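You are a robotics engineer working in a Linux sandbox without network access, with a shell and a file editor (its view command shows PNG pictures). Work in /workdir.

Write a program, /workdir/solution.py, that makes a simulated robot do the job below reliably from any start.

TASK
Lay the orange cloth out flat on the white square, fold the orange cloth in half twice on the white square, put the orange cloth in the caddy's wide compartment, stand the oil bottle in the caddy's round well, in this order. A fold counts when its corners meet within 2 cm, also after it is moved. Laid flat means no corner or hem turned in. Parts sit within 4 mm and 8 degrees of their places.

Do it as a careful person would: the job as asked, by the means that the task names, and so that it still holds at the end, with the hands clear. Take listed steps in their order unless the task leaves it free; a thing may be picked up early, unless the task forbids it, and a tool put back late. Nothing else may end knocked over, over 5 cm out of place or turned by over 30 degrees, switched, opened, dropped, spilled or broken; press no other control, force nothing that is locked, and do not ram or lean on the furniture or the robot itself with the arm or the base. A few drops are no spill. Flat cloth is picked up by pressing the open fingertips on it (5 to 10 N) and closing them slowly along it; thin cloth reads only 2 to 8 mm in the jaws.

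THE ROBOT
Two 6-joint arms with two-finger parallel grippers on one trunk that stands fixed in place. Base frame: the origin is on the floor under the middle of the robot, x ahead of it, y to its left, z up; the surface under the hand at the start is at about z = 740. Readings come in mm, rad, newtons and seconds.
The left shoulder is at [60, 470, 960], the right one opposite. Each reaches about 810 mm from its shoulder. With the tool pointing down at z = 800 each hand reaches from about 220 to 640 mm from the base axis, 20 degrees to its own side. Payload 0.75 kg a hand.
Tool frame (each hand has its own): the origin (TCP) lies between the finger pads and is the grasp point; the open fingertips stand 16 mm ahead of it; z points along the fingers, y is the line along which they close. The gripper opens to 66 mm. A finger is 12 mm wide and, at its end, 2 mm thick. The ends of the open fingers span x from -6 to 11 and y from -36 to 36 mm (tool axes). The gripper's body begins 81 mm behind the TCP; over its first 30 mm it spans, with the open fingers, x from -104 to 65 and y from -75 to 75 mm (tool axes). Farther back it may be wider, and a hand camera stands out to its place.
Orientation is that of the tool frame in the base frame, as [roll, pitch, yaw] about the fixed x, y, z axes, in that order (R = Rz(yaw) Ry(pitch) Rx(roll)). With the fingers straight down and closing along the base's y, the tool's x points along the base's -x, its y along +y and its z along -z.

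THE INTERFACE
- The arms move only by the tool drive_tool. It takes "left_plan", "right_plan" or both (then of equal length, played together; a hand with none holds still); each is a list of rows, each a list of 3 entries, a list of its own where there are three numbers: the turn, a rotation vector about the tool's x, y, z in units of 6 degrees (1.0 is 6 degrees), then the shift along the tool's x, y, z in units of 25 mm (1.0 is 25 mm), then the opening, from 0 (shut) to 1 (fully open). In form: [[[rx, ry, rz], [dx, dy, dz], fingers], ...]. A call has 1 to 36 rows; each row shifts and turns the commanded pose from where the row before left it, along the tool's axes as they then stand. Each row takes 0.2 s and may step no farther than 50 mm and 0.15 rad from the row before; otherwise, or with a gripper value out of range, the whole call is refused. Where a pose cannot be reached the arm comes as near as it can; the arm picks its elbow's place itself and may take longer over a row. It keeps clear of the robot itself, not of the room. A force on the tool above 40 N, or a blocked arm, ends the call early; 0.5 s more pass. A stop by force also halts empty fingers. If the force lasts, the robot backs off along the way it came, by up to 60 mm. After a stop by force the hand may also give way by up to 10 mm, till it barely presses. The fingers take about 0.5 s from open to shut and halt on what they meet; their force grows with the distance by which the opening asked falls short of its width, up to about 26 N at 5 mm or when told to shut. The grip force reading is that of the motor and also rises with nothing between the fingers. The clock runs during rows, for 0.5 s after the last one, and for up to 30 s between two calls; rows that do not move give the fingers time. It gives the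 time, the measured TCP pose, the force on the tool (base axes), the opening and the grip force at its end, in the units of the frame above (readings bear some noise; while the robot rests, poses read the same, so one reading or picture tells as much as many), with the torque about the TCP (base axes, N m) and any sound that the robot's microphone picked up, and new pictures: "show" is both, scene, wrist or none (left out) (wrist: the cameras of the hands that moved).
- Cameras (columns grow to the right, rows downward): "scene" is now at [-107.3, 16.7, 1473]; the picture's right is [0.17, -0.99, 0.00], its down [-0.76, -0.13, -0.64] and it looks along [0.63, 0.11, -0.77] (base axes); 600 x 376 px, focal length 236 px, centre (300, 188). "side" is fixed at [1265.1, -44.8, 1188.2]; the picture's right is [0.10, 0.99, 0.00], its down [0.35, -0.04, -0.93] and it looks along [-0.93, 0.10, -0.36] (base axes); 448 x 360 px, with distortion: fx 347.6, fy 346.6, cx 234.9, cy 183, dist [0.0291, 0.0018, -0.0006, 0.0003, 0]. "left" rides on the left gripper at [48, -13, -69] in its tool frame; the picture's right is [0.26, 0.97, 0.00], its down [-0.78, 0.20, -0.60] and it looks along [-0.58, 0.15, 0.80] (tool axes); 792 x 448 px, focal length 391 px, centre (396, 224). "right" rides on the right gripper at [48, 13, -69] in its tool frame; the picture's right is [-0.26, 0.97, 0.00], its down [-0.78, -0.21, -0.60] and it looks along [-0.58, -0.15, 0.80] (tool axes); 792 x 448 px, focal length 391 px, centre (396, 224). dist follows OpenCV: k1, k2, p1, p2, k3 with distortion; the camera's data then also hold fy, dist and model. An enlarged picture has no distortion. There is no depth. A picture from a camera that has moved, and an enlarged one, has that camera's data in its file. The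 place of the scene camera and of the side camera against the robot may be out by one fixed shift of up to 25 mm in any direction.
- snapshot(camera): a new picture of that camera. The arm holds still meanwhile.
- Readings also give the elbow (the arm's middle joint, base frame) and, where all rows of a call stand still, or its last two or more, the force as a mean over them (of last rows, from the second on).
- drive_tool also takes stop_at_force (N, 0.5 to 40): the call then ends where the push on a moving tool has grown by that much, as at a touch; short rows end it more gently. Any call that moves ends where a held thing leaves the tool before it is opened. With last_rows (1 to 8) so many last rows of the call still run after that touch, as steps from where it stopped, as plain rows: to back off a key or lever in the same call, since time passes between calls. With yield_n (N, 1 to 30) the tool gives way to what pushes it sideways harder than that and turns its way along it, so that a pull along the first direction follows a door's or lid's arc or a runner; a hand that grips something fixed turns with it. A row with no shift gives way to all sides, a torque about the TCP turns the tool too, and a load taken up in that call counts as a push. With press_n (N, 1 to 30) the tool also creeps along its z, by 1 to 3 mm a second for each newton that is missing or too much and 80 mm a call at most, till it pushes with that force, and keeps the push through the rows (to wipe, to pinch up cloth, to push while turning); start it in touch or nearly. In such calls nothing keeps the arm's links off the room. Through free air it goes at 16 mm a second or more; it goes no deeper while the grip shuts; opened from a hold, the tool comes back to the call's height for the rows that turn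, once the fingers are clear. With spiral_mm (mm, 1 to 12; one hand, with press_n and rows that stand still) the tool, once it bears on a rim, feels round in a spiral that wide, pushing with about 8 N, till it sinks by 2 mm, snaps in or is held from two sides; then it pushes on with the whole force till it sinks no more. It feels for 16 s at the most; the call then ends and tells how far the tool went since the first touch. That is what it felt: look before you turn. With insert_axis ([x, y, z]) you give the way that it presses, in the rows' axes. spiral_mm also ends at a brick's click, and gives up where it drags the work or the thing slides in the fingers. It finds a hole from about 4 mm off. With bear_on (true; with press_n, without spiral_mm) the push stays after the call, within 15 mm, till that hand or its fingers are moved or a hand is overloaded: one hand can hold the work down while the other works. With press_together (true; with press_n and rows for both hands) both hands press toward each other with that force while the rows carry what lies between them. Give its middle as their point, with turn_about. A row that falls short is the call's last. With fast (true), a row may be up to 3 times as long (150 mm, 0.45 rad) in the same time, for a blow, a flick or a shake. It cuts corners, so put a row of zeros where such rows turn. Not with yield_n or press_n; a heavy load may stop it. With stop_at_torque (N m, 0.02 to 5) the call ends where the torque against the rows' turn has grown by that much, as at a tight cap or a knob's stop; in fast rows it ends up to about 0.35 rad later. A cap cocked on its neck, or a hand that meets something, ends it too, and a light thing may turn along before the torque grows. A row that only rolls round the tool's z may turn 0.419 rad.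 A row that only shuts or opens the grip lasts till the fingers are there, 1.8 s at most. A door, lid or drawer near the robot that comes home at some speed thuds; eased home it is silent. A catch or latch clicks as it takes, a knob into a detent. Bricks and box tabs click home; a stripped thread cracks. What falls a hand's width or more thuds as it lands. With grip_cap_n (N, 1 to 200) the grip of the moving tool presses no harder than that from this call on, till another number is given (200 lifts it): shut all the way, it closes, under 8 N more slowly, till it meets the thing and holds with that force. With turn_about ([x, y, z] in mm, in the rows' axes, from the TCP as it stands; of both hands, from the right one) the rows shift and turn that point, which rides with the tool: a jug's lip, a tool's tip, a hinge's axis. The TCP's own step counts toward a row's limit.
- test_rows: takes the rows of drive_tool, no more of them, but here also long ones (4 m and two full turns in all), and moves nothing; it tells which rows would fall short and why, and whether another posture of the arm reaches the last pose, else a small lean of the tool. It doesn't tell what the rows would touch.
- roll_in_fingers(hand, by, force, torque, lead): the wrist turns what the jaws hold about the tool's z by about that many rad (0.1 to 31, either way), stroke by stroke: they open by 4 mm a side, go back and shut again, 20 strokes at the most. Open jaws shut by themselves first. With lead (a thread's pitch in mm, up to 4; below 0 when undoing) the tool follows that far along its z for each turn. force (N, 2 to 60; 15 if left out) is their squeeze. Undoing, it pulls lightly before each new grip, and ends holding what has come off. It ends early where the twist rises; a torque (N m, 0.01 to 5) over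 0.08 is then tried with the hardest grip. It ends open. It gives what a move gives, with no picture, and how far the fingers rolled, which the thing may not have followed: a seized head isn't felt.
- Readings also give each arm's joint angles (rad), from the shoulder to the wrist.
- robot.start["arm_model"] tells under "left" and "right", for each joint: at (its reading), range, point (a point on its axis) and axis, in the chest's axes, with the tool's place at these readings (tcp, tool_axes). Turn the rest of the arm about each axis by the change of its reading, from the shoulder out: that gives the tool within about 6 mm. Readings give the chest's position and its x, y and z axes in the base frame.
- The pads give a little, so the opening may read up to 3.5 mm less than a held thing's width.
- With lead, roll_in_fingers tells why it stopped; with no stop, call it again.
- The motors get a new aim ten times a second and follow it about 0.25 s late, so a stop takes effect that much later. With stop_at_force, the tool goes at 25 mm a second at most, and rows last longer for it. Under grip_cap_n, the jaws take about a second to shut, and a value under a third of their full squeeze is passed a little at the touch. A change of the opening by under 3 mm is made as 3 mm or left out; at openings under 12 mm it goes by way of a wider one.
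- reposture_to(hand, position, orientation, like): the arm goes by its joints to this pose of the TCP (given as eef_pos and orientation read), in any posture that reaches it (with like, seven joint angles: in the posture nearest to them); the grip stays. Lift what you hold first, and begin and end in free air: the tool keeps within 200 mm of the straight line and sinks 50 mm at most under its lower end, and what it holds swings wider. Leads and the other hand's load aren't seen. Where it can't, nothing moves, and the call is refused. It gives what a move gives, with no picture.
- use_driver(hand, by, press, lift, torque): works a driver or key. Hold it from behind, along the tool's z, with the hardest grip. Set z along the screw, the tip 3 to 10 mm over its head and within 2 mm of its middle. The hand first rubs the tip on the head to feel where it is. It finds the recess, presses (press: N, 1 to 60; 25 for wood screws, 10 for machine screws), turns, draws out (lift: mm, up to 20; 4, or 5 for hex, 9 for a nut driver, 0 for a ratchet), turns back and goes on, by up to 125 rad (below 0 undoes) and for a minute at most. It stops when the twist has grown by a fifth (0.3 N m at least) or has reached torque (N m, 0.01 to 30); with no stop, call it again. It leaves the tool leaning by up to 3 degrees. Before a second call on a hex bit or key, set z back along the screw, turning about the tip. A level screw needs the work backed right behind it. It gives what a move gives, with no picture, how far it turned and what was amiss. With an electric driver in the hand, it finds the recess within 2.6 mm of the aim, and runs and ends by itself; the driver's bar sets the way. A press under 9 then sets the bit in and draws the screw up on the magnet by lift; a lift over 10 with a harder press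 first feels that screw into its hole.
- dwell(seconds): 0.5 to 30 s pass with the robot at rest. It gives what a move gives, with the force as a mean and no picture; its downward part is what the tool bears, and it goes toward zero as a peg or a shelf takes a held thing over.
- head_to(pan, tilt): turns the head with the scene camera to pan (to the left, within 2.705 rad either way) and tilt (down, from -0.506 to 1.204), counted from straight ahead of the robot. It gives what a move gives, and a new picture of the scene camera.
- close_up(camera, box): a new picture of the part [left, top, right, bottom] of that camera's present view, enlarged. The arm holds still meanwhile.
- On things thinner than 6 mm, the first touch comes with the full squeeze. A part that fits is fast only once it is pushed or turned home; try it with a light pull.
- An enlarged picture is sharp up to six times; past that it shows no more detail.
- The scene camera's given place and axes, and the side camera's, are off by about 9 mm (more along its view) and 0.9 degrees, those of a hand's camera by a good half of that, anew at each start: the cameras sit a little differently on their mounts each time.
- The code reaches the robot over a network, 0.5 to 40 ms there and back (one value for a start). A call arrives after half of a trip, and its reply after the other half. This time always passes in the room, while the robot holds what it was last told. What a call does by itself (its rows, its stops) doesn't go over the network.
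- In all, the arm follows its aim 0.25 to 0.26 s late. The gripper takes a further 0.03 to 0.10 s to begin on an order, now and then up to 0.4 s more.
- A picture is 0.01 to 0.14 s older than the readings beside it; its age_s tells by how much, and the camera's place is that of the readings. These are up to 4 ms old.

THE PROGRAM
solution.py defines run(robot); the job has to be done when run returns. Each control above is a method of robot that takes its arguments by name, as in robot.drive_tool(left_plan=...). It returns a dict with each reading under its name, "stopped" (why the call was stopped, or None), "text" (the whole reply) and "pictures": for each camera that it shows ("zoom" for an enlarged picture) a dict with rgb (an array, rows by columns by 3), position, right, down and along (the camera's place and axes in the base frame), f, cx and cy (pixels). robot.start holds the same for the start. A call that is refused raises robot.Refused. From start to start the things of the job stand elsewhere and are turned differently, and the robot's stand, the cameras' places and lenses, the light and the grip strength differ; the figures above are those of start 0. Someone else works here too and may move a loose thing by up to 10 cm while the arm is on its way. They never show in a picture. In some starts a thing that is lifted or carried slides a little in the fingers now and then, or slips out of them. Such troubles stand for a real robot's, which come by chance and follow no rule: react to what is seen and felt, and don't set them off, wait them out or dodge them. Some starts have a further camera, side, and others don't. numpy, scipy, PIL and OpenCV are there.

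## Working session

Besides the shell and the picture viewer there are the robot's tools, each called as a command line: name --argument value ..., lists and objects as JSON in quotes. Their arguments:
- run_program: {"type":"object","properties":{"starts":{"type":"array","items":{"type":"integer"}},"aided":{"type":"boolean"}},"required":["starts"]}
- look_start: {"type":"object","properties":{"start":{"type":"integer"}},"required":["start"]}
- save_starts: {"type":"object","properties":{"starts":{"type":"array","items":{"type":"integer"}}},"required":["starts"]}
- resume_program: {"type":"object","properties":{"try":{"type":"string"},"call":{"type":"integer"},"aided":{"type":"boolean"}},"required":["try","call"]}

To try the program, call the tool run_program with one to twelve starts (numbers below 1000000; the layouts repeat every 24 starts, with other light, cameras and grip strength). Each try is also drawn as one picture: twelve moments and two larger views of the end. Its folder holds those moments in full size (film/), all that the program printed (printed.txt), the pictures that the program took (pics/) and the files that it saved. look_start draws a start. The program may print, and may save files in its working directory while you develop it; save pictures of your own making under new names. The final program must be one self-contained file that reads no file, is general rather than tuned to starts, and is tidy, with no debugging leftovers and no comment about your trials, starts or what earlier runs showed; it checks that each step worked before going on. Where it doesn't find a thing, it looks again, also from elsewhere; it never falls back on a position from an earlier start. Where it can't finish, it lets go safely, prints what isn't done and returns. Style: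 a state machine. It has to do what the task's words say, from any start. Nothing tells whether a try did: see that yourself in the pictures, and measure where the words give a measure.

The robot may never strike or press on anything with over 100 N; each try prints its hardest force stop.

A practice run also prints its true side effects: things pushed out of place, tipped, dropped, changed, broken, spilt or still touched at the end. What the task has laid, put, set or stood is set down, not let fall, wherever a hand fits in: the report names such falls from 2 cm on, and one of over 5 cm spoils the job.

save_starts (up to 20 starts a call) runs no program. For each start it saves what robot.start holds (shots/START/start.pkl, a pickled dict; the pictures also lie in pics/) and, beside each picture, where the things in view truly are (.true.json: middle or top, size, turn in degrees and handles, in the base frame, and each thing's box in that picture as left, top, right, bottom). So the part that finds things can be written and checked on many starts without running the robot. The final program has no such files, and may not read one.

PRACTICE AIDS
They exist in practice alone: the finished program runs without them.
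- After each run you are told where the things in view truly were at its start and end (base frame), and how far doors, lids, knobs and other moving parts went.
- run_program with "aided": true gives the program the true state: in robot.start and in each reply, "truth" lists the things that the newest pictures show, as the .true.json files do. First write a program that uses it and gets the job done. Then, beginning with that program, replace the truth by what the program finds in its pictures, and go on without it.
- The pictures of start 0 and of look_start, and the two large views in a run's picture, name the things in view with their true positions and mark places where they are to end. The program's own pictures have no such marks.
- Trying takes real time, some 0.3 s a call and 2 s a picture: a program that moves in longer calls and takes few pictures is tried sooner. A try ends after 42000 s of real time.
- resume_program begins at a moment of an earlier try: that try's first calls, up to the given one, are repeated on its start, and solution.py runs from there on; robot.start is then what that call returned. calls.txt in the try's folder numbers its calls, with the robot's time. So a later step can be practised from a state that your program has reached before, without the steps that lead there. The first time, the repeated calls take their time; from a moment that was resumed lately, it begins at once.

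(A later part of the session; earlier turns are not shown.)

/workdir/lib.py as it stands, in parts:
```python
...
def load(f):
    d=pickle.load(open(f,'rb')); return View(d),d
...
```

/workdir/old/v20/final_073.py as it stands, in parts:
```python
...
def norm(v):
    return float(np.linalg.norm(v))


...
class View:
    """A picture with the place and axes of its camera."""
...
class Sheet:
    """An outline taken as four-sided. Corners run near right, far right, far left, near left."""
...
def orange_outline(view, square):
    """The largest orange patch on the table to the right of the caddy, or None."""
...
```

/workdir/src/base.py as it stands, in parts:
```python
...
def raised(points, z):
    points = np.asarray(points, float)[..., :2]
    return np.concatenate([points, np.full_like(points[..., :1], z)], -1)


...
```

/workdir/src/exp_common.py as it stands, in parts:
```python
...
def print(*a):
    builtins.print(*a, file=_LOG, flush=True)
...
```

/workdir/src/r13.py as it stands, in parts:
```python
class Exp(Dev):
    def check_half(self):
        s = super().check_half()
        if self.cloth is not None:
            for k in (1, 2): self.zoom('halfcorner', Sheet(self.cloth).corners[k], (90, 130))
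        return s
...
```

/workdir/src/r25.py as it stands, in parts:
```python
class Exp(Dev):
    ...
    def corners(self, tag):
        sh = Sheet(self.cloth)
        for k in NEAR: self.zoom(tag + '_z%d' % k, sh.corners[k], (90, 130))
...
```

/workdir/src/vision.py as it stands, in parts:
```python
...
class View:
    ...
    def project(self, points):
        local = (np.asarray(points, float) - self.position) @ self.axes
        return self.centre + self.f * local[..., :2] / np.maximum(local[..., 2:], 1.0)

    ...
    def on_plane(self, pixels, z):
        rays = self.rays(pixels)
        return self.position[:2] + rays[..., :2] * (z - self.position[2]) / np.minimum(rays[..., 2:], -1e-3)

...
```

View /workdir/pics/m.png

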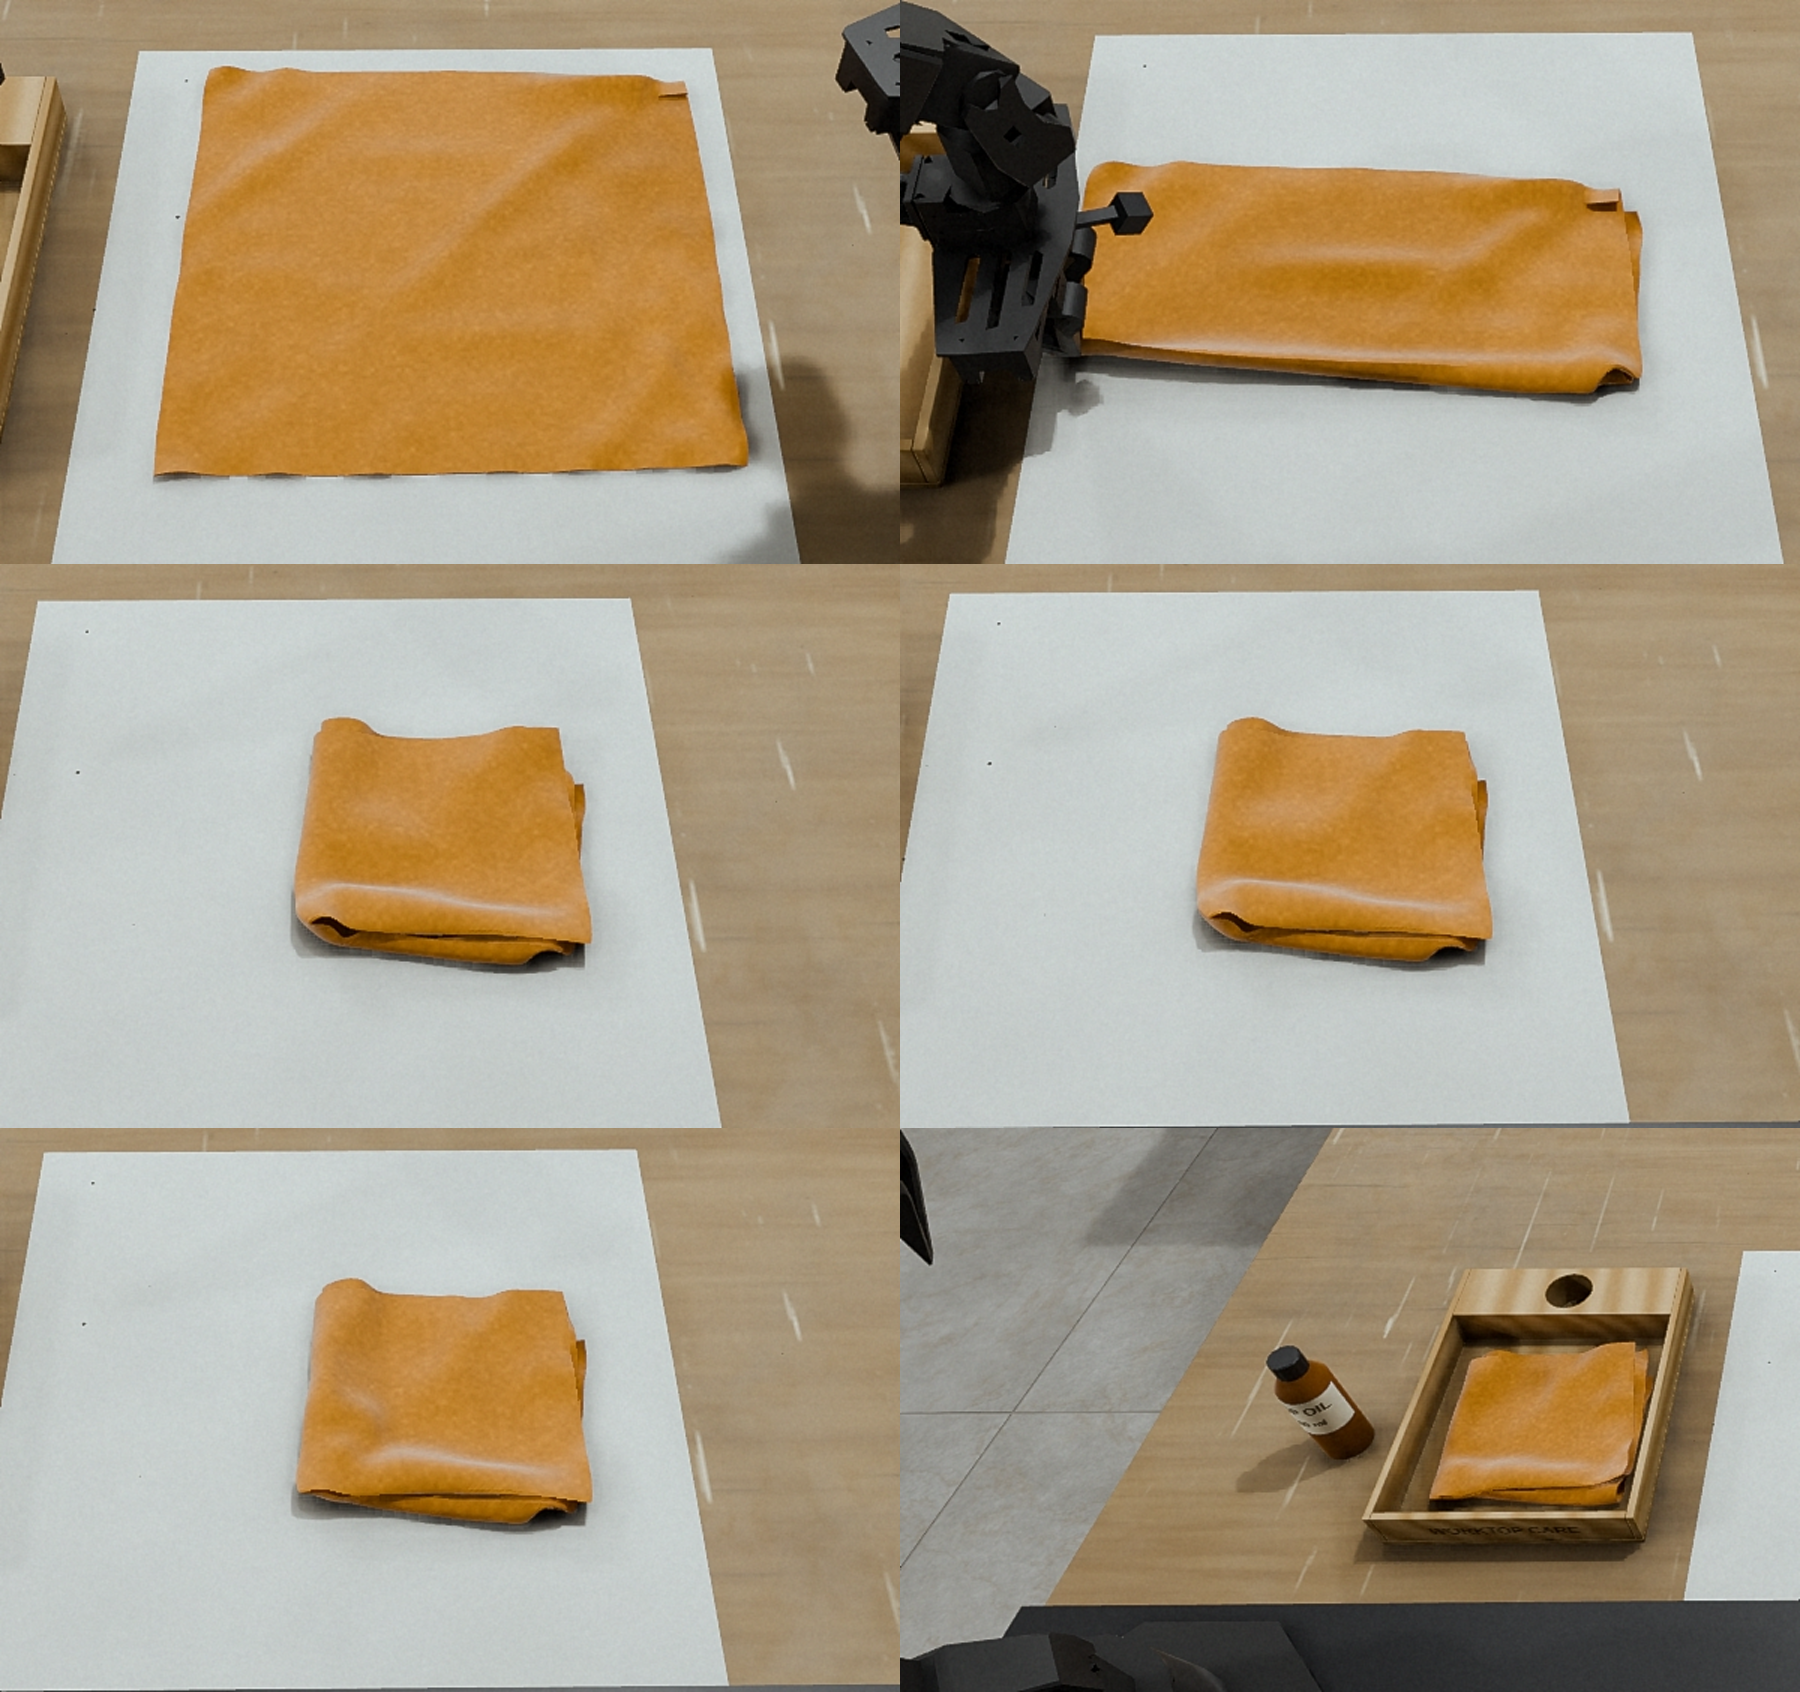

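```bash
cd /workdir; ls runs | sed 's/_start.*//' | uniq -c | tail -22; cat src/r28.py src/r47.py; cat src/e4.py; cat an120.py
```

```text
      1 052
      1 053
      1 054
      1 055
     12 056
     12 057
     12 058
     12 059
     12 060
     12 061
     12 062
     12 063
     12 064
     12 065
     12 066
     12 067
      1 068
      1 069
      1 070
     12 071
     12 072
     12 073
def rel(J, tag):
    if not J.t or not hasattr(J, 'ids'): return
    C = TC(J); print('REL', tag, {n: (C[k] - C[J.ids['Br']]).round().astype(int).tolist() for n, k in J.ids.items() if n != 'Br'}, 'max', int(max(norm(C[i] - C[j]) for i in range(4) for j in range(i))))
class Exp(Dev):
    def fold_once(self):
        C = TC(self); r = np.argsort(C[:, 1])[:2]; l = np.argsort(C[:, 1])[2:]; r = r[np.argsort(C[r, 0])]; l = l[np.argsort(C[l, 0])]
        self.ids = dict(Br=r[0], Tr=r[1], Tl=l[1], Bl=l[0]); return super().fold_once()
    def spread(self):
        super().spread(); rel(self, self.tag)
    def fold_twice(self):
        self.tag = 'check_half'; return super().fold_twice()
    def check_quarter(self):
        s = super().check_quarter()
        if self.cloth is not None:
            sh = Sheet(self.cloth); self.zoom('quarter_z', sh.middle, (200, 230))
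        return s
def run(robot):
    J = begin(robot, Exp); A = J.arms; state = J.survey if getattr(robot, "flat", False) else J.take_tip
    while state and (A.last['time_s'] < 400 or J.done[0]):
        state = step(J, state)
    print('END', state, A.last['time_s'], J.done)
class Exp5(Exp):
    def look_beside(self, hand, corner, yaw, floor, back, height):
        cu = self.eyes.close_up
        def spy(*a):
            v = cu(*a); self.keep('corner_w0' if hand == 'right' else 'caddy_w0', v, None, self.t); return v
        self.eyes.close_up = spy
        try: return super().look_beside(hand, corner, yaw, floor, back, height)
        finally: self.eyes.close_up = cu
    def judge_fold(self, spread):
        print('   SEEN', spread); self.done[1] = True; return False
    def check_quarter(self):
        return Dev.check_quarter(self)
    def take_bottle(self):
        return None
def run(robot):
    J = begin(robot, Exp5); A = J.arms; state = J.survey if getattr(robot, "flat", False) else J.take_tip
    while state and (A.last['time_s'] < 300 or J.done[0]):
        state = step(J, state)
    print('END', state, A.last['time_s'], J.done)

import inspect
def chain(n=2):
    names = [f.function for f in inspect.stack(0)[2:9] if f.function not in ('move', 'play', 'rest', 'step', 'run', '<dictcomp>', 'wrapped_put')]
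    return '<'.join(names[:n])
class Dev(Job):
    n = 0; tag = ''; t = None; dS = np.zeros(2)
    def __init__(self, robot):
        super().__init__(robot); A = self.arms; H = self.handler; play = A.play; put = H.put_down
        def logged(tracks, **k):
            ok = play(tracks, **k); who = chain()
            if not who.startswith(('park', 'shots', 'step_aside', 'let_go')) or not ok:
                print(f"  {who:24s}{'' if ok else ' CUT'} t={A.last['time_s']:.1f}" + ''.join(f" | {h[0]} {A.pose(h)[0]} lag{A.miss(h)} F{np.round(A.last[h + '_contact_force']).astype(int)} w{A.width(h)}" for h in tracks))
            return ok
        def wrapped_put(*a, **k):
            self.hang(); return put(*a, **k)
        pinch = H.pinch
        def logged_pinch(ps, **k):
            C = TC(self) if self.t else None
            print('  PINCH', [(p.hand[0], p.middle.round().tolist(), 'yaw %.2f tilt %.2f askew %.2f op %d' % (p.yaw, p.tilt, p.askew, p.opening), C is not None and int(np.linalg.norm(C[:, :2] - (p.middle - p.line * (p.opening / 2 - 2)), axis=1).min())) for p in ps])
            return pinch(ps, **k)
        A.play, H.put_down, H.pinch = logged, wrapped_put, logged_pinch
    def hang(self):
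        A = self.arms; hs = [h for h in HANDS if h in self.handler.held]
        if not hs: return
        P = np.mean([A.pose(h)[0] for h in hs], 0); z = P[2]
        v = self.eyes.scene(np.vstack([raised(rectangle(P, (240, 380)), TABLE), raised(rectangle(P, (60, 380)), z + 30)]))
        self.t = truth(self.robot.seen); self.keep('hang', v, None, self.t)
        if self.t: print('   hand->corners', {h: np.linalg.norm(TC(self) - A.pose(h)[0], axis=1).round().astype(int).tolist() for h in hs})
    def see_cloth(self):
        o = super().see_cloth(); self.t = truth(self.robot.seen)
        self.keep(self.tag, self.view, o, self.t)
        if o is not None and (o.area > .7 * 9e4 or self.tag.startswith('check')):
            s = Sheet(o); print('   sheet sides', s.sides, 'fill %.3f' % s.fill, 'gaps', s.gaps, 'cuts', s.cuts, 'wav', np.array(s.waviness), 'yaw %.2f' % s.yaw, 'mid', s.middle - self.square)
        if self.t and self.tag.startswith('check'): self.spread()
        return o
    def spread(self):
        C = TC(self); print('   SPREAD', self.tag, sorted(int(norm(C[i] - C[j])) for i in range(4) for j in range(i)))
    def see_caddy(self):
        v = super().see_caddy(); self.keep('caddy_' + self.tag, v, None, truth(self.robot.seen))
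        if self.well is not None: print('   well', self.well - self.square, 'yaw %.2f' % self.caddy_yaw, 'covered', len(covered_floor(v, self.well, self.caddy_yaw)))
        return v
    def watch_grip(self):
        ok = super().watch_grip(); v = self.eyes.wrist('left'); g = self.grip; foot = g.foot(*self.arms.pose('left')); b = truth(self.arms.last, 'oil bottle')
        print('   GRIP foot', foot, ok, 'changed', g.offset - g.first[0], 'swing %.2f' % (g.tilt - g.first[1]), 'well_error', g.well_error, b and {k: b[k] for k in b if k in ('top', 'middle', 'centre')}); self.keep('grip', v, None, None); return ok
    def check_stowed(self):
        s = super().check_stowed(); self.look_caddy(); return s
    def look_caddy(self):
        M = self.well - WELL_TO_COMPARTMENT * heading(self.caddy_yaw)
        v = self.eyes.scene(raised(rectangle(M, (280, 300)), 760)); self.t = truth(self.robot.seen); self.keep('stowed', v, None, self.t); self.spread()
    def keep(self, tag, v, o, t):
        self.n += 1
        print('LOOK', self.n, tag, 'area %.2f' % (o.area / 9e4) if o else None, t and np.array(t['own_corners']).astype(int).tolist(), t and (t['lies_open'], t['top_z']), 'real %d' % (time.time() - T0))
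        pickle.dump(dict(rgb=v.rgb.astype(np.uint8), position=v.position, right=v.axes[:, 0], down=v.axes[:, 1], along=v.axes[:, 2], f=v.f, cx=v.centre[0] + .5, cy=v.centre[1] + .5, square=self.square, truth=t, hands={h: (*self.arms.pose(h), self.arms.width(h)) for h in HANDS}, dS=self.dS, well=self.well, caddy_yaw=self.caddy_yaw), open(f'v{self.n:02d}_{tag}.pkl', 'wb'))
        im = np.ascontiguousarray(v.rgb.astype(np.uint8)[..., ::-1])
        if o:
            cv2.polylines(im, [v.project(raised(o.points, 741.5)).round().astype(np.int32)], True, (255, 0, 0), 1)
            for p in o.tips:
                u = v.project(raised(p.place, 741.5)).astype(int); cv2.putText(im, '%d/%.1f' % (np.degrees(p.angle), p.cornerness), tuple(u), 0, .4, (0, 90, 0), 1)
        if t:
            for k, c in enumerate(t['own_corners']):
                cv2.circle(im, tuple(v.project(np.array(c) + np.r_[self.dS, 0]).astype(int)), 3, (0, 0, 255), -1)
        cv2.imwrite(f'a{self.n:02d}_{tag}.jpg', im)
    def zoom(self, tag, P, r):
        v = self.eyes.scene(raised(rectangle(P, r), TABLE)); self.keep(tag, v, None, self.t)
    def wrist_view(self, tag, hand):
        self.arms.rest([hand], show='wrist'); self.keep(tag, self.eyes.wrist(hand), None, self.t)

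class Spy:
    def __init__(self, robot):
        self.r = robot; self.start = robot.start; self.Refused = robot.Refused; self.seen = robot.start; self.calls = 0
    def __getattr__(self, name):
        def call(**k):
            r = getattr(self.r, name)(**k); self.calls += 1
            if name == 'close_up' or r.get('pictures'): self.seen = r
            if r.get('stopped') or 'out of reach' in r['text']: print('  STOP', name, r.get('stopped'), [l for l in r['text'].split('\n') if 'out of reach' in l])
            for l in r['text'].split('\n'):
                if 'sound' in l or 'hear' in l or 'microphone' in l: print('  SOUND', l)
            return r
        return call

def begin(robot, cls=Dev):
    J = cls(Spy(robot)); A = J.arms; state = J.find_square
    while state == J.find_square: state = step(J, state)
    S = J.square; t = truth(robot.start, 'white square')
    J.dS = S - np.array(t['top'][:2]) if t else np.zeros(2); print('dS', J.dS)
    print('STATE', dict(square=S.tolist(), dS=J.dS.tolist(), offsets={h: A.offsets[h].round(5).tolist() for h in HANDS}, mount={h: J.eyes.mount[h].round(5).tolist() for h in HANDS}, pos=J.eyes.whole.position.tolist(), axes=J.eyes.whole.axes.tolist()))
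    J.var = int(round(robot.start['left_eef_pos'][0] * 10))
    return J

def TC(J): return np.array(J.t['own_corners']) + np.r_[J.dS, 0]
def step(J, state):
    J.tag = state.__name__; print('##', J.tag, J.arms.last['time_s'], 'call', J.robot.calls); return state()

def restore(robot, st, cls=Dev):
    J = cls(Spy(robot)); A = J.arms
    J.square, J.dS = np.array(st['square']), np.array(st['dS'])
    for h in HANDS:
        A.offsets[h] = np.array(st['offsets'][h]); J.eyes.mount[h] = np.array(st['mount'][h]); A.aims[h] = A.pose(h)
    J.eyes.whole = View(robot.snapshot(camera='scene')['pictures']['scene']).placed(np.array(st['pos']), np.array(st['axes']))
    J.var = 0
    return J
import numpy as np
D={228:[[641,268,758],[643,278,752],[645,253,749],[644,251,755]],229:[[590,255,751],[596,271,755],[585,257,747],[590,260,752]],230:[[555,278,747],[549,273,754],[549,268,750],[557,277,753]],231:[[450,263,749],[450,265,747],[453,266,754],[450,264,753]],232:[[591,308,754],[593,314,754],[597,313,747],[596,311,754]],233:[[549,267,747],[548,264,749],[549,265,750],[549,266,757]],234:[[636,276,754],[643,278,753],[647,281,752],[637,279,747]],235:[[545,271,758],[539,265,750],[538,265,748],[536,265,747]],236:[[589,320,753],[592,324,748],[592,327,747],[591,328,754]],237:[[426,267,755],[426,257,752],[459,278,758],[454,267,754]],238:[[547,278,747],[544,276,753],[541,267,751],[550,272,747]],239:[[645,269,753],[639,261,753],[641,262,752],[640,265,747]]}
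for k,C in D.items():
    C=np.array(C,float); print(k,round(max(np.linalg.norm(a-b) for a in C for b in C),1))
```

```bash
cd /workdir && for r in 060 061 062 063 064 065 066 067 071; do echo $r $(ls runs/${r}_start*/v*check_half.pkl 2>/dev/null | wc -l) $(ls runs/${r}_start*/v*fold_twice.pkl 2>/dev/null | wc -l) $(ls runs/${r}_start*/v*check_quarter.pkl 2>/dev/null | wc -l); done; grep -h "REL\|^##" runs/071_start107/printed.txt | tail -20; grep -n "fold_once" -A22 runs/071_start107/printed.txt | cut -c1-260 | tail -40
```

```text
060 10 0 18
061 24 0 35
062 14 0 19
063 14 0 22
064 14 0 29
065 20 0 22
066 18 0 28
067 10 0 27
071 11 0 27
```

```bash
cd /workdir && cat > an121.py <<'E'
# strips of the aided runs: silhouette against the hands' line, and the true corners
import glob,pickle,numpy as np,cv2,solution as s,re
out=[]
for f in sorted(glob.glob('runs/0[67]*_start*/v*check_half.pkl')):
    d=pickle.load(open(f,'rb')); v=s.View(dict(d)); t=d['truth']
    if not t: continue
    o=s.orange_outline(v,d['square'])
    if o is None: continue
    sh=s.Sheet(o); C=np.array(t['own_corners'])+np.r_[d['dS'],0]
    r=C[np.argsort(C[:,1])[:2]]; l=C[np.argsort(C[:,1])[2:]]
    L=d['hands']['left'][0]
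    out.append(dict(f=f,d=d,sh=sh,o=o,r=r,l=l,L=L))
    P=o.points; w=[]; near=[]
    for y in (sh.corners[0][1]+np.array([40,90,140,190])):
        q=P[np.abs(P[:,1]-y)<3]
        if len(q): w.append(np.ptp(q[:,0])); near.append(q[:,0].min()-L[0])
    print(f[5:18].ljust(13),f.split('/')[-1][:3],'S',d['square'].round(-1),'R %.0f L %.0f'%(np.linalg.norm(r[0]-r[1]),np.linalg.norm(l[0]-l[1])),'w',np.round(w),'near',np.round(near),'side %.0f'%sh.sides[0],'cut0 %.1f'%sh.cuts[0])
pickle.dump(out,open('strips.pkl','wb'))
E
python3 an121.py
```

```text
060_start48/v v29 S [460.  60.] R 9 L 4 w [153. 154. 154. 150.] near [-3. -4. -4. -1.] side 150 cut0 1.4
060_start49/v v22 S [500.  10.] R 6 L 7 w [159. 155. 154. 149.] near [-7. -8. -7. -2.] side 162 cut0 1.4
060_start51/v v28 S [500.   0.] R 20 L 8 w [159. 154. 152. 145.] near [-13. -11.  -8.  -1.] side 165 cut0 1.5
060_start52/v v27 S [450.  10.] R 14 L 9 w [152. 152. 150. 145.] near [-6. -7. -5.  1.] side 155 cut0 1.5
060_start53/v v17 S [490. 110.] R 9 L 68 w [156. 153. 152. 148.] near [-12.  -9. -10.  -8.] side 159 cut0 2.5
060_start54/v v32 S [500.  10.] R 4 L 11 w [146. 146. 147. 146.] near [-7. -8. -9. -7.] side 146 cut0 2.5
060_start55/v v16 S [440.  60.] R 8 L 13 w [152. 156. 151. 148.] near [-8. -8. -6. -1.] side 150 cut0 1.1
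060_start57/v v12 S [550.  60.] R 10 L 4 w [159. 157. 152. 148.] near [-15. -13.  -7.  -1.] side 160 cut0 1.7
060_start58/v v12 S [600.  10.] R 6 L 7 w [158. 154. 154. 151.] near [-6. -6. -4. -1.] side 160 cut0 1.6
060_start59/v v34 S [500. -90.] R 16 L 17 w [149. 150. 148. 143.] near [-20. -19. -17. -10.] side 148 cut0 2.7
061_start60/v v14 S [600.  10.] R 7 L 10 w [142. 143. 143. 143.] near [-6. -7. -7. -6.] side 142 cut0 2.5
061_start60/v v55 S [600.  10.] R 6 L 20 w [142. 146. 151. 146.] near [ -9. -11. -12.  -8.] side 140 cut0 2.5
061_start61/v v22 S [550.  10.] R 14 L 5 w [141. 144. 144. 141.] near [-7. -8. -9. -5.] side 138 cut0 1.7
061_start61/v v42 S [550.  10.] R 18 L 9 w [157. 149. 152. 148.] near [-6. -7. -6. -1.] side 170 cut0 0.5
061_start62/v v12 S [500.  10.] R 10 L 3 w [141. 144. 143. 139.] near [-6. -8. -8. -4.] side 139 cut0 0.6
061_start62/v v38 S [500.  10.] R 16 L 17 w [149. 148. 149. 142.] near [ -8.  -7. -10.  -5.] side 148 cut0 1.4
061_start62/v v67 S [500.  10.] R 57 L 11 w [152. 150. 145. 143.] near [-35. -27. -21. -14.] side 153 cut0 1.7
061_start63/v v19 S [410.  10.] R 9 L 6 w [145. 143. 145. 144.] near [-5. -7. -8. -6.] side 146 cut0 1.5
061_start63/v v42 S [410.  10.] R 34 L 27 w [159. 157. 155. 148.] near [-4. -5. -5.  0.] side 164 cut0 1.3
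061_start64/v v17 S [550.  60.] R 18 L 9 w [160. 160. 155. 145.] near [-24. -22. -17.  -6.] side 160 cut0 1.3
061_start64/v v49 S [550.  60.] R 2 L 6 w [160. 159. 156. 150.] near [-14. -14. -12.  -4.] side 162 cut0 1.6
061_start65/v v18 S [500.  20.] R 14 L 16 w [156. 156. 152. 143.] near [-6. -8. -9. -3.] side 158 cut0 1.4
061_start65/v v40 S [500.  20.] R 8 L 12 w [157. 156. 151. 147.] near [-5. -6. -5.  0.] side 158 cut0 2.5
061_start66/v v18 S [600.  10.] R 3 L 11 w [156. 158. 157. 155.] near [ -9. -10. -10.  -6.] side 155 cut0 2.1
061_start66/v v42 S [600.  10.] R 6 L 6 w [155. 158. 156. 154.] near [-8. -9. -9. -4.] side 152 cut0 3.6
061_start67/v v12 S [500.   0.] R 11 L 13 w [153. 153. 154. 151.] near [-8. -9. -8. -4.] side 151 cut0 1.1
061_start67/v v49 S [500.   0.] R 6 L 12 w [154. 155. 157. 152.] near [ -9. -10. -12.  -6.] side 153 cut0 0.2
061_start68/v v34 S [550.  50.] R 27 L 24 w [156. 157. 156. 151.] near [-11. -12. -10.  -1.] side 156 cut0 2.6
061_start69/v v30 S [400.  10.] R 8 L 8 w [144. 142. 143. 140.] near [-8. -7. -8. -4.] side 145 cut0 1.4
061_start69/v v57 S [400.  10.] R 6 L 10 w [144. 144. 140. 138.] near [-7. -7. -5. -1.] side 143 cut0 1.7
061_start70/v v26 S [500.  10.] R 19 L 16 w [155. 154. 151. 146.] near [-5. -5. -4.  1.] side 158 cut0 1.5
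061_start70/v v48 S [500.  10.] R 15 L 19 w [135. 143. 151. 148.] near [-19. -20. -22. -16.] side 128 cut0 3.7
061_start71/v v18 S [590.  20.] R 12 L 12 w [147. 146. 147. 147.] near [-11. -10. -14. -13.] side 149 cut0 1.6
061_start71/v v58 S [590.  20.] R 26 L 23 w [137. 144. 148. 147.] near [-13. -16. -18. -17.] side 132 cut0 7.6
062_start72/v v48 S [450.  60.] R 10 L 18 w [140. 140. 140. 138.] near [-4. -3. -3. -2.] side 144 cut0 2.6
062_start73/v v23 S [500.  10.] R 6 L 13 w [143. 145. 144. 142.] near [-10. -10.  -9.  -6.] side 142 cut0 1.6
062_start74/v v19 S [550.  60.] R 12 L 12 w [153. 151. 151. 146.] near [-6. -6. -5.  1.] side 155 cut0 1.3
062_start75/v v16 S [500.   0.] R 6 L 8 w [144. 144. 142. 139.] near [-7. -7. -5. -2.] side 145 cut0 1.4
062_start77/v v35 S [500. 110.] R 10 L 12 w [155. 155. 153. 148.] near [-5. -7. -6. -0.] side 154 cut0 1.3
062_start78/v v13 S [500.  10.] R 15 L 9 w [156. 156. 154. 149.] near [-11. -11. -10.  -5.] side 155 cut0 0.3
062_start78/v v40 S [500.  10.] R 20 L 9 w [147. 148. 143. 141.] near [-18. -15. -11.  -8.] side 142 cut0 9.2
062_start79/v v17 S [440.  60.] R 6 L 15 w [145. 144. 143. 141.] near [-8. -8. -6. -4.] side 145 cut0 1.4
062_start79/v v33 S [440.  60.] R 7 L 18 w [144. 142. 140. 137.] near [-5. -5. -4. -1.] side 147 cut0 1.6
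062_start80/v v23 S [400.  10.] R 25 L 13 w [149. 146. 145. 142.] near [-24. -19. -16. -11.] side 150 cut0 8.4
062_start81/v v12 S [550.  50.] R 40 L 16 w [139. 146. 148. 145.] near [-15. -19. -17. -13.] side 135 cut0 4.6
062_start81/v v46 S [550.  50.] R 21 L 13 w [161. 158. 156. 144.] near [-17. -17. -14.  -1.] side 158 cut0 1.3
062_start82/v v24 S [600.  10.] R 18 L 46 w [141. 143. 149. 147.] near [ -4.  -8. -11.  -8.] side 141 cut0 1.5
062_start83/v v15 S [500. -90.] R 62 L 6 w [153. 154. 153. 151.] near [-3. -4. -3. -0.] side 153 cut0 0.5
063_start72/v v17 S [460.  60.] R 4 L 8 w [154. 154. 153. 150.] near [-4. -6. -6. -1.] side 154 cut0 1.6
063_start73/v v17 S [490.  10.] R 22 L 7 w [142. 144. 144. 141.] near [-9. -9. -8. -5.] side 142 cut0 0.6
063_start74/v v18 S [550.  60.] R 16 L 9 w [142. 143. 142. 141.] near [-12. -10.  -7.  -4.] side 142 cut0 1.5
063_start75/v v20 S [500.   0.] R 15 L 11 w [156. 155. 150. 147.] near [-8. -8. -5. -0.] side 157 cut0 1.6
063_start76/v v17 S [450.  10.] R 4 L 9 w [155. 153. 152. 147.] near [-7. -8. -6. -2.] side 154 cut0 1.5
063_start77/v v21 S [490. 110.] R 6 L 6 w [158. 155. 153. 148.] near [-10.  -9.  -7.  -1.] side 158 cut0 2.6
063_start78/v v12 S [500.  10.] R 23 L 6 w [143. 143. 141. 139.] near [-10.  -9.  -7.  -4.] side 143 cut0 1.3
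063_start79/v v13 S [440.  60.] R 9 L 11 w [145. 142. 140. 138.] near [-11. -10.  -7.  -3.] side 148 cut0 2.3
063_start79/v v32 S [440.  60.] R 5 L 19 w [144. 142. 146. 143.] near [-8. -9. -8. -7.] side 147 cut0 1.5
063_start80/v v21 S [400.  10.] R 33 L 26 w [147. 151. 152. 149.] near [-23. -22. -19. -13.] side 143 cut0 4.3
063_start80/v v35 S [400.  10.] R 13 L 24 w [153. 152. 153. 145.] near [-20. -16. -11.  -5.] side 153 cut0 3.0
063_start81/v v20 S [550.  60.] R 7 L 5 w [144. 145. 146. 140.] near [-7. -8. -7. -4.] side 141 cut0 1.5
063_start82/v v18 S [600.  10.] R 4 L 5 w [142. 142. 145. 140.] near [-7. -7. -7. -3.] side 139 cut0 2.3
063_start83/v v14 S [500. -90.] R 2 L 14 w [142. 143. 142. 140.] near [-6. -5. -4. -2.] side 141 cut0 1.3
064_start72/v v28 S [460.  60.] R 13 L 25 w [157. 155. 153. 147.] near [-12. -10.  -7.  -1.] side 159 cut0 1.6
064_start73/v v13 S [490.  10.] R 19 L 11 w [143. 143. 142. 138.] near [-9. -8. -7. -3.] side 143 cut0 2.2
064_start74/v v15 S [550.  60.] R 5 L 5 w [143. 143. 141. 139.] near [-10.  -9.  -8.  -3.] side 142 cut0 1.6
064_start75/v v33 S [500.   0.] R 8 L 7 w [155. 156. 155. 150.] near [-7. -9. -8. -2.] side 155 cut0 1.6
064_start76/v v18 S [450.  10.] R 8 L 8 w [155. 154. 153. 147.] near [ -9. -10.  -6.  -2.] side 156 cut0 2.3
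064_start77/v v19 S [490. 110.] R 6 L 6 w [159. 156. 154. 148.] near [-10. -10.  -7.  -2.] side 158 cut0 1.7
064_start78/v v18 S [500.  10.] R 8 L 19 w [155. 155. 153. 151.] near [-6. -5. -4.  0.] side 155 cut0 1.2
064_start79/v v15 S [440.  60.] R 9 L 8 w [141. 144. 144. 140.] near [ -8. -10. -10.  -6.] side 139 cut0 2.3
064_start80/v v18 S [400.  10.] R 3 L 14 w [156. 154. 156. 151.] near [-22. -17. -15.  -7.] side 155 cut0 2.6
064_start80/v v45 S [400.  10.] R 10 L 7 w [147. 147. 148. 140.] near [-9. -8. -8. -5.] side 147 cut0 1.6
064_start81/v v13 S [550.  60.] R 10 L 6 w [145. 148. 146. 139.] near [ -9. -11.  -9.  -3.] side 143 cut0 1.7
064_start82/v v21 S [600.  10.] R 3 L 13 w [146. 147. 145. 140.] near [-10. -11.  -9.  -6.] side 145 cut0 0.6
064_start82/v v37 S [600.  10.] R 12 L 5 w [153. 158. 159. 151.] near [ -9. -12. -12.  -5.] side 149 cut0 2.4
064_start83/v v14 S [500. -90.] R 2 L 8 w [147. 148. 148. 141.] near [-10. -10. -10.  -5.] side 145 cut0 2.6
065_start60/v v32 S [600.  10.] R 13 L 16 w [156. 161. 154. 151.] near [-10. -12.  -9.  -4.] side 153 cut0 1.4
065_start61/v v23 S [550.  10.] R 4 L 26 w [144. 145. 142. 137.] near [-10. -10.  -9.  -5.] side 143 cut0 1.5
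065_start61/v v49 S [550.  10.] R 9 L 18 w [141. 144. 144. 141.] near [ -8.  -9. -10.  -6.] side 139 cut0 1.7
065_start62/v v13 S [500.  10.] R 10 L 2 w [156. 153. 152. 147.] near [-7. -7. -6.  0.] side 159 cut0 1.4
065_start62/v v29 S [500.  10.] R 17 L 9 w [144. 146. 146. 141.] near [-10. -11. -10.  -6.] side 143 cut0 1.6
065_start63/v v19 S [410.  10.] R 4 L 4 w [152. 155. 154. 151.] near [-8. -9. -8. -3.] side 150 cut0 1.6
065_start63/v v51 S [410.  10.] R 3 L 12 w [157. 155. 155. 149.] near [-8. -9. -8. -2.] side 160 cut0 1.6
065_start64/v v17 S [550.  60.] R 5 L 4 w [158. 154. 152. 145.] near [-10.  -9.  -6.   1.] side 161 cut0 1.4
065_start64/v v45 S [550.  60.] R 14 L 11 w [152. 152. 151. 150.] near [-14. -12. -10.  -7.] side 150 cut0 3.0
065_start65/v v17 S [500.  20.] R 13 L 15 w [147. 147. 144. 142.] near [-8. -8. -9. -7.] side 148 cut0 1.5
065_start65/v v47 S [500.  20.] R 19 L 13 w [152. 152. 152. 153.] near [-9. -8. -8. -5.] side 152 cut0 1.2
065_start66/v v41 S [600.  10.] R 23 L 4 w [157. 154. 158. 152.] near [-6. -7. -9. -5.] side 159 cut0 1.4
065_start67/v v13 S [500.   0.] R 3 L 10 w [146. 147. 145. 140.] near [-13. -13. -11.  -5.] side 145 cut0 2.7
065_start67/v v37 S [500.   0.] R 3 L 5 w [149. 149. 146. 139.] near [-16. -15. -13.  -7.] side 148 cut0 3.6
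065_start68/v v18 S [550.  50.] R 10 L 3 w [140. 143. 145. 139.] near [-19. -18. -16.  -8.] side 138 cut0 2.5
065_start68/v v40 S [550.  50.] R 18 L 13 w [151. 148. 147. 143.] near [-8. -7. -7. -4.] side 150 cut0 4.7
065_start69/v v36 S [400.  10.] R 17 L 29 w [157. 153. 152. 146.] near [-8. -7. -6.  0.] side 161 cut0 1.7
065_start70/v v14 S [500.  10.] R 14 L 4 w [153. 154. 150. 144.] near [-7. -9. -6.  1.] side 152 cut0 1.3
065_start70/v v46 S [500.  10.] R 21 L 5 w [156. 155. 154. 152.] near [-7. -8. -8. -5.] side 159 cut0 1.3
065_start71/v v15 S [590.  20.] R 4 L 4 w [139. 144. 147. 146.] near [-10. -13. -16. -14.] side 135 cut0 5.1
066_start84/v v15 S [600.  10.] R 17 L 6 w [156. 157. 159. 152.] near [ -7. -11. -12.  -6.] side 154 cut0 2.4
066_start84/v v31 S [600.  10.] R 11 L 6 w [141. 142. 141. 140.] near [-12. -11.  -9.  -7.] side 140 cut0 2.5
066_start85/v v32 S [550.  10.] R 9 L 4 w [146. 147. 148. 143.] near [ -8. -10.  -7.  -3.] side 144 cut0 2.3
066_start86/v v17 S [500.  10.] R 7 L 6 w [141. 149. 146. 141.] near [-6. -9. -9. -6.] side 137 cut0 2.5
066_start86/v v39 S [500.  10.] R 19 L 21 w [158. 157. 155. 145.] near [-28. -24. -18.  -7.] side 158 cut0 1.4
066_start87/v v20 S [410.  10.] R 10 L 5 w [157. 154. 154. 149.] near [-7. -8. -7. -2.] side 158 cut0 1.6
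066_start87/v v49 S [410.  10.] R 10 L 8 w [147. 146. 147. 140.] near [-5. -8. -7. -3.] side 147 cut0 2.7
066_start88/v v37 S [550.  60.] R 23 L 6 w [145. 146. 147. 140.] near [-14. -13. -12.  -6.] side 145 cut0 3.6
066_start89/v v17 S [500.  20.] R 8 L 6 w [154. 155. 152. 146.] near [-7. -9. -7. -1.] side 153 cut0 2.4
066_start90/v v24 S [600.  10.] R 9 L 5 w [147. 149. 145. 143.] near [-5. -9. -7. -5.] side 144 cut0 1.4
066_start90/v v45 S [600.  10.] R 17 L 20 w [150. 155. 158. 154.] near [ -9. -12. -12.  -8.] side 146 cut0 1.1
066_start91/v v13 S [500.  10.] R 4 L 11 w [147. 145. 143. 139.] near [-14. -12. -10.  -6.] side 150 cut0 2.7
066_start92/v v18 S [550.  50.] R 17 L 13 w [155. 155. 156. 152.] near [-13. -12. -11.  -5.] side 155 cut0 2.7
066_start93/v v35 S [400.  10.] R 1 L 10 w [161. 160. 153. 149.] near [-18. -16.  -9.  -3.] side 163 cut0 2.8
066_start94/v v18 S [500.  10.] R 13 L 10 w [159. 159. 155. 144.] near [-13. -12.  -8.   1.] side 158 cut0 1.9
066_start94/v v41 S [500.  10.] R 8 L 7 w [151. 150. 150. 142.] near [-16. -14. -13.  -5.] side 150 cut0 3.6
066_start95/v v24 S [590.  20.] R 13 L 7 w [152. 154. 153. 148.] near [-7. -9. -8. -2.] side 149 cut0 0.6
066_start95/v v41 S [590.  20.] R 14 L 5 w [137. 144. 144. 139.] near [-3. -6. -6. -3.] side 132 cut0 1.2
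067_start106/ v16 S [600.  10.] R 10 L 4 w [154. 157. 157. 151.] near [ -8. -10. -10.  -4.] side 150 cut0 2.4
067_start108/ v14 S [600.  10.] R 20 L 4 w [153. 156. 156. 151.] near [-4. -8. -9. -4.] side 148 cut0 1.3
067_start114/ v20 S [590.  10.] R 10 L 16 w [143. 146. 147. 147.] near [-11. -13. -14. -11.] side 141 cut0 2.5
067_start132/ v17 S [600.  10.] R 5 L 2 w [144. 148. 146. 143.] near [ -8. -12. -10.  -7.] side 140 cut0 2.2
067_start138/ v17 S [600.  10.] R 5 L 6 w [144. 144. 148. 148.] near [-21. -19. -19. -18.] side 144 cut0 1.6
067_start143/ v18 S [590.  20.] R 9 L 11 w [144. 145. 144. 140.] near [-13. -13. -11.  -6.] side 143 cut0 1.7
067_start154/ v19 S [600.  10.] R 8 L 7 w [156. 154. 155. 155.] near [-9. -9. -8. -8.] side 155 cut0 1.4
067_start156/ v21 S [600.  10.] R 6 L 22 w [145. 145. 144. 143.] near [-6. -7. -7. -6.] side 144 cut0 1.8
067_start162/ v23 S [600.  10.] R 9 L 9 w [153. 153. 152. 149.] near [-4. -5. -5. -2.] side 152 cut0 1.3
067_start167/ v16 S [590.  20.] R 12 L 7 w [144. 144. 143. 140.] near [-10. -10.  -8.  -6.] side 144 cut0 2.2
068_start108/ v03 S [600.  10.] R 21 L 5 w [154. 156. 157. 152.] near [ -7. -11. -12.  -5.] side 150 cut0 1.2
071_start107/ v13 S [500. -90.] R 33 L 11 w [151. 153. 150. 144.] near [-23. -23. -18. -12.] side 148 cut0 1.7
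071_start109/ v17 S [550.  10.] R 10 L 13 w [143. 145. 142. 140.] near [ -8. -10.  -9.  -6.] side 143 cut0 1.6
071_start131/ v20 S [500. -90.] R 4 L 29 w [146. 147. 148. 143.] near [-12. -13. -14.  -8.] side 147 cut0 1.4
071_start133/ v30 S [550.  10.] R 4 L 4 w [148. 148. 147. 138.] near [-12. -11.  -9.  -2.] side 149 cut0 2.6
071_start178/ v15 S [600.  10.] R 9 L 5 w [153. 155. 155. 149.] near [-6. -8. -9. -3.] side 152 cut0 1.3
071_start180/ v14 S [600.  10.] R 3 L 14 w [154. 153. 152. 149.] near [ -8.  -9. -10.  -9.] side 154 cut0 1.3
071_start186/ v19 S [600.  10.] R 8 L 7 w [141. 143. 145. 146.] near [-19. -18. -16. -14.] side 139 cut0 1.6
071_start202/ v21 S [600.  10.] R 8 L 12 w [154. 154. 151. 148.] near [-10.  -8.  -6.  -0.] side 155 cut0 0.6
071_start204/ v19 S [600.  10.] R 5 L 6 w [155. 155. 153. 149.] near [ -9. -10.  -8.  -4.] side 155 cut0 0.6
071_start210/ v21 S [600.  10.] R 7 L 5 w [159. 162. 156. 147.] near [ -7. -11.  -9.  -1.] side 155 cut0 1.6
071_start215/ v17 S [590.  20.] R 8 L 16 w [141. 141. 141. 139.] near [-6. -5. -5. -2.] side 142 cut0 2.4
```

```bash
cd /workdir && cat > an122.py <<'E'
import pickle,numpy as np,cv2,solution as s,sys
S=pickle.load(open('strips.pkl','rb'))
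S=[e for e in S if e['f'][5:8]>='062']
S.sort(key=lambda e:-np.linalg.norm(e['r'][0]-e['r'][1]))
a,b=int(sys.argv[1]),int(sys.argv[2]); ims=[]
for e in S[a:b]:
    v=s.View(dict(e['d'])); c=e['sh'].corners[0]
    X,Y=np.meshgrid(np.arange(185,-25,-.8),np.arange(250,-25,-.8),indexing='ij')
    p=v.project(s.raised(np.stack([X,Y],-1)+c,744)).astype(np.float32)
    im=np.ascontiguousarray(cv2.remap(e['d']['rgb'],p[...,0],p[...,1],cv2.INTER_CUBIC)[...,::-1])
    for q in e['r']:
        u=v.on_plane(v.project(q),744)-c; cv2.circle(im,(int((250-u[1])/.8),int((185-u[0])/.8)),2,(255,0,0),-1)
    cv2.putText(im,e['f'][5:8]+'/'+e['f'].split('start')[1][:7]+' R%d'%np.linalg.norm(e['r'][0]-e['r'][1]),(4,16),0,.5,(255,0,0),2); ims.append(im)
while len(ims)%6: ims.append(ims[0]*0)
cv2.imwrite('pics/m.png',np.vstack([np.hstack(ims[i:i+6]) for i in range(0,len(ims),6)]))
E
python3 an122.py 0 30
```

```text
(no output)
```

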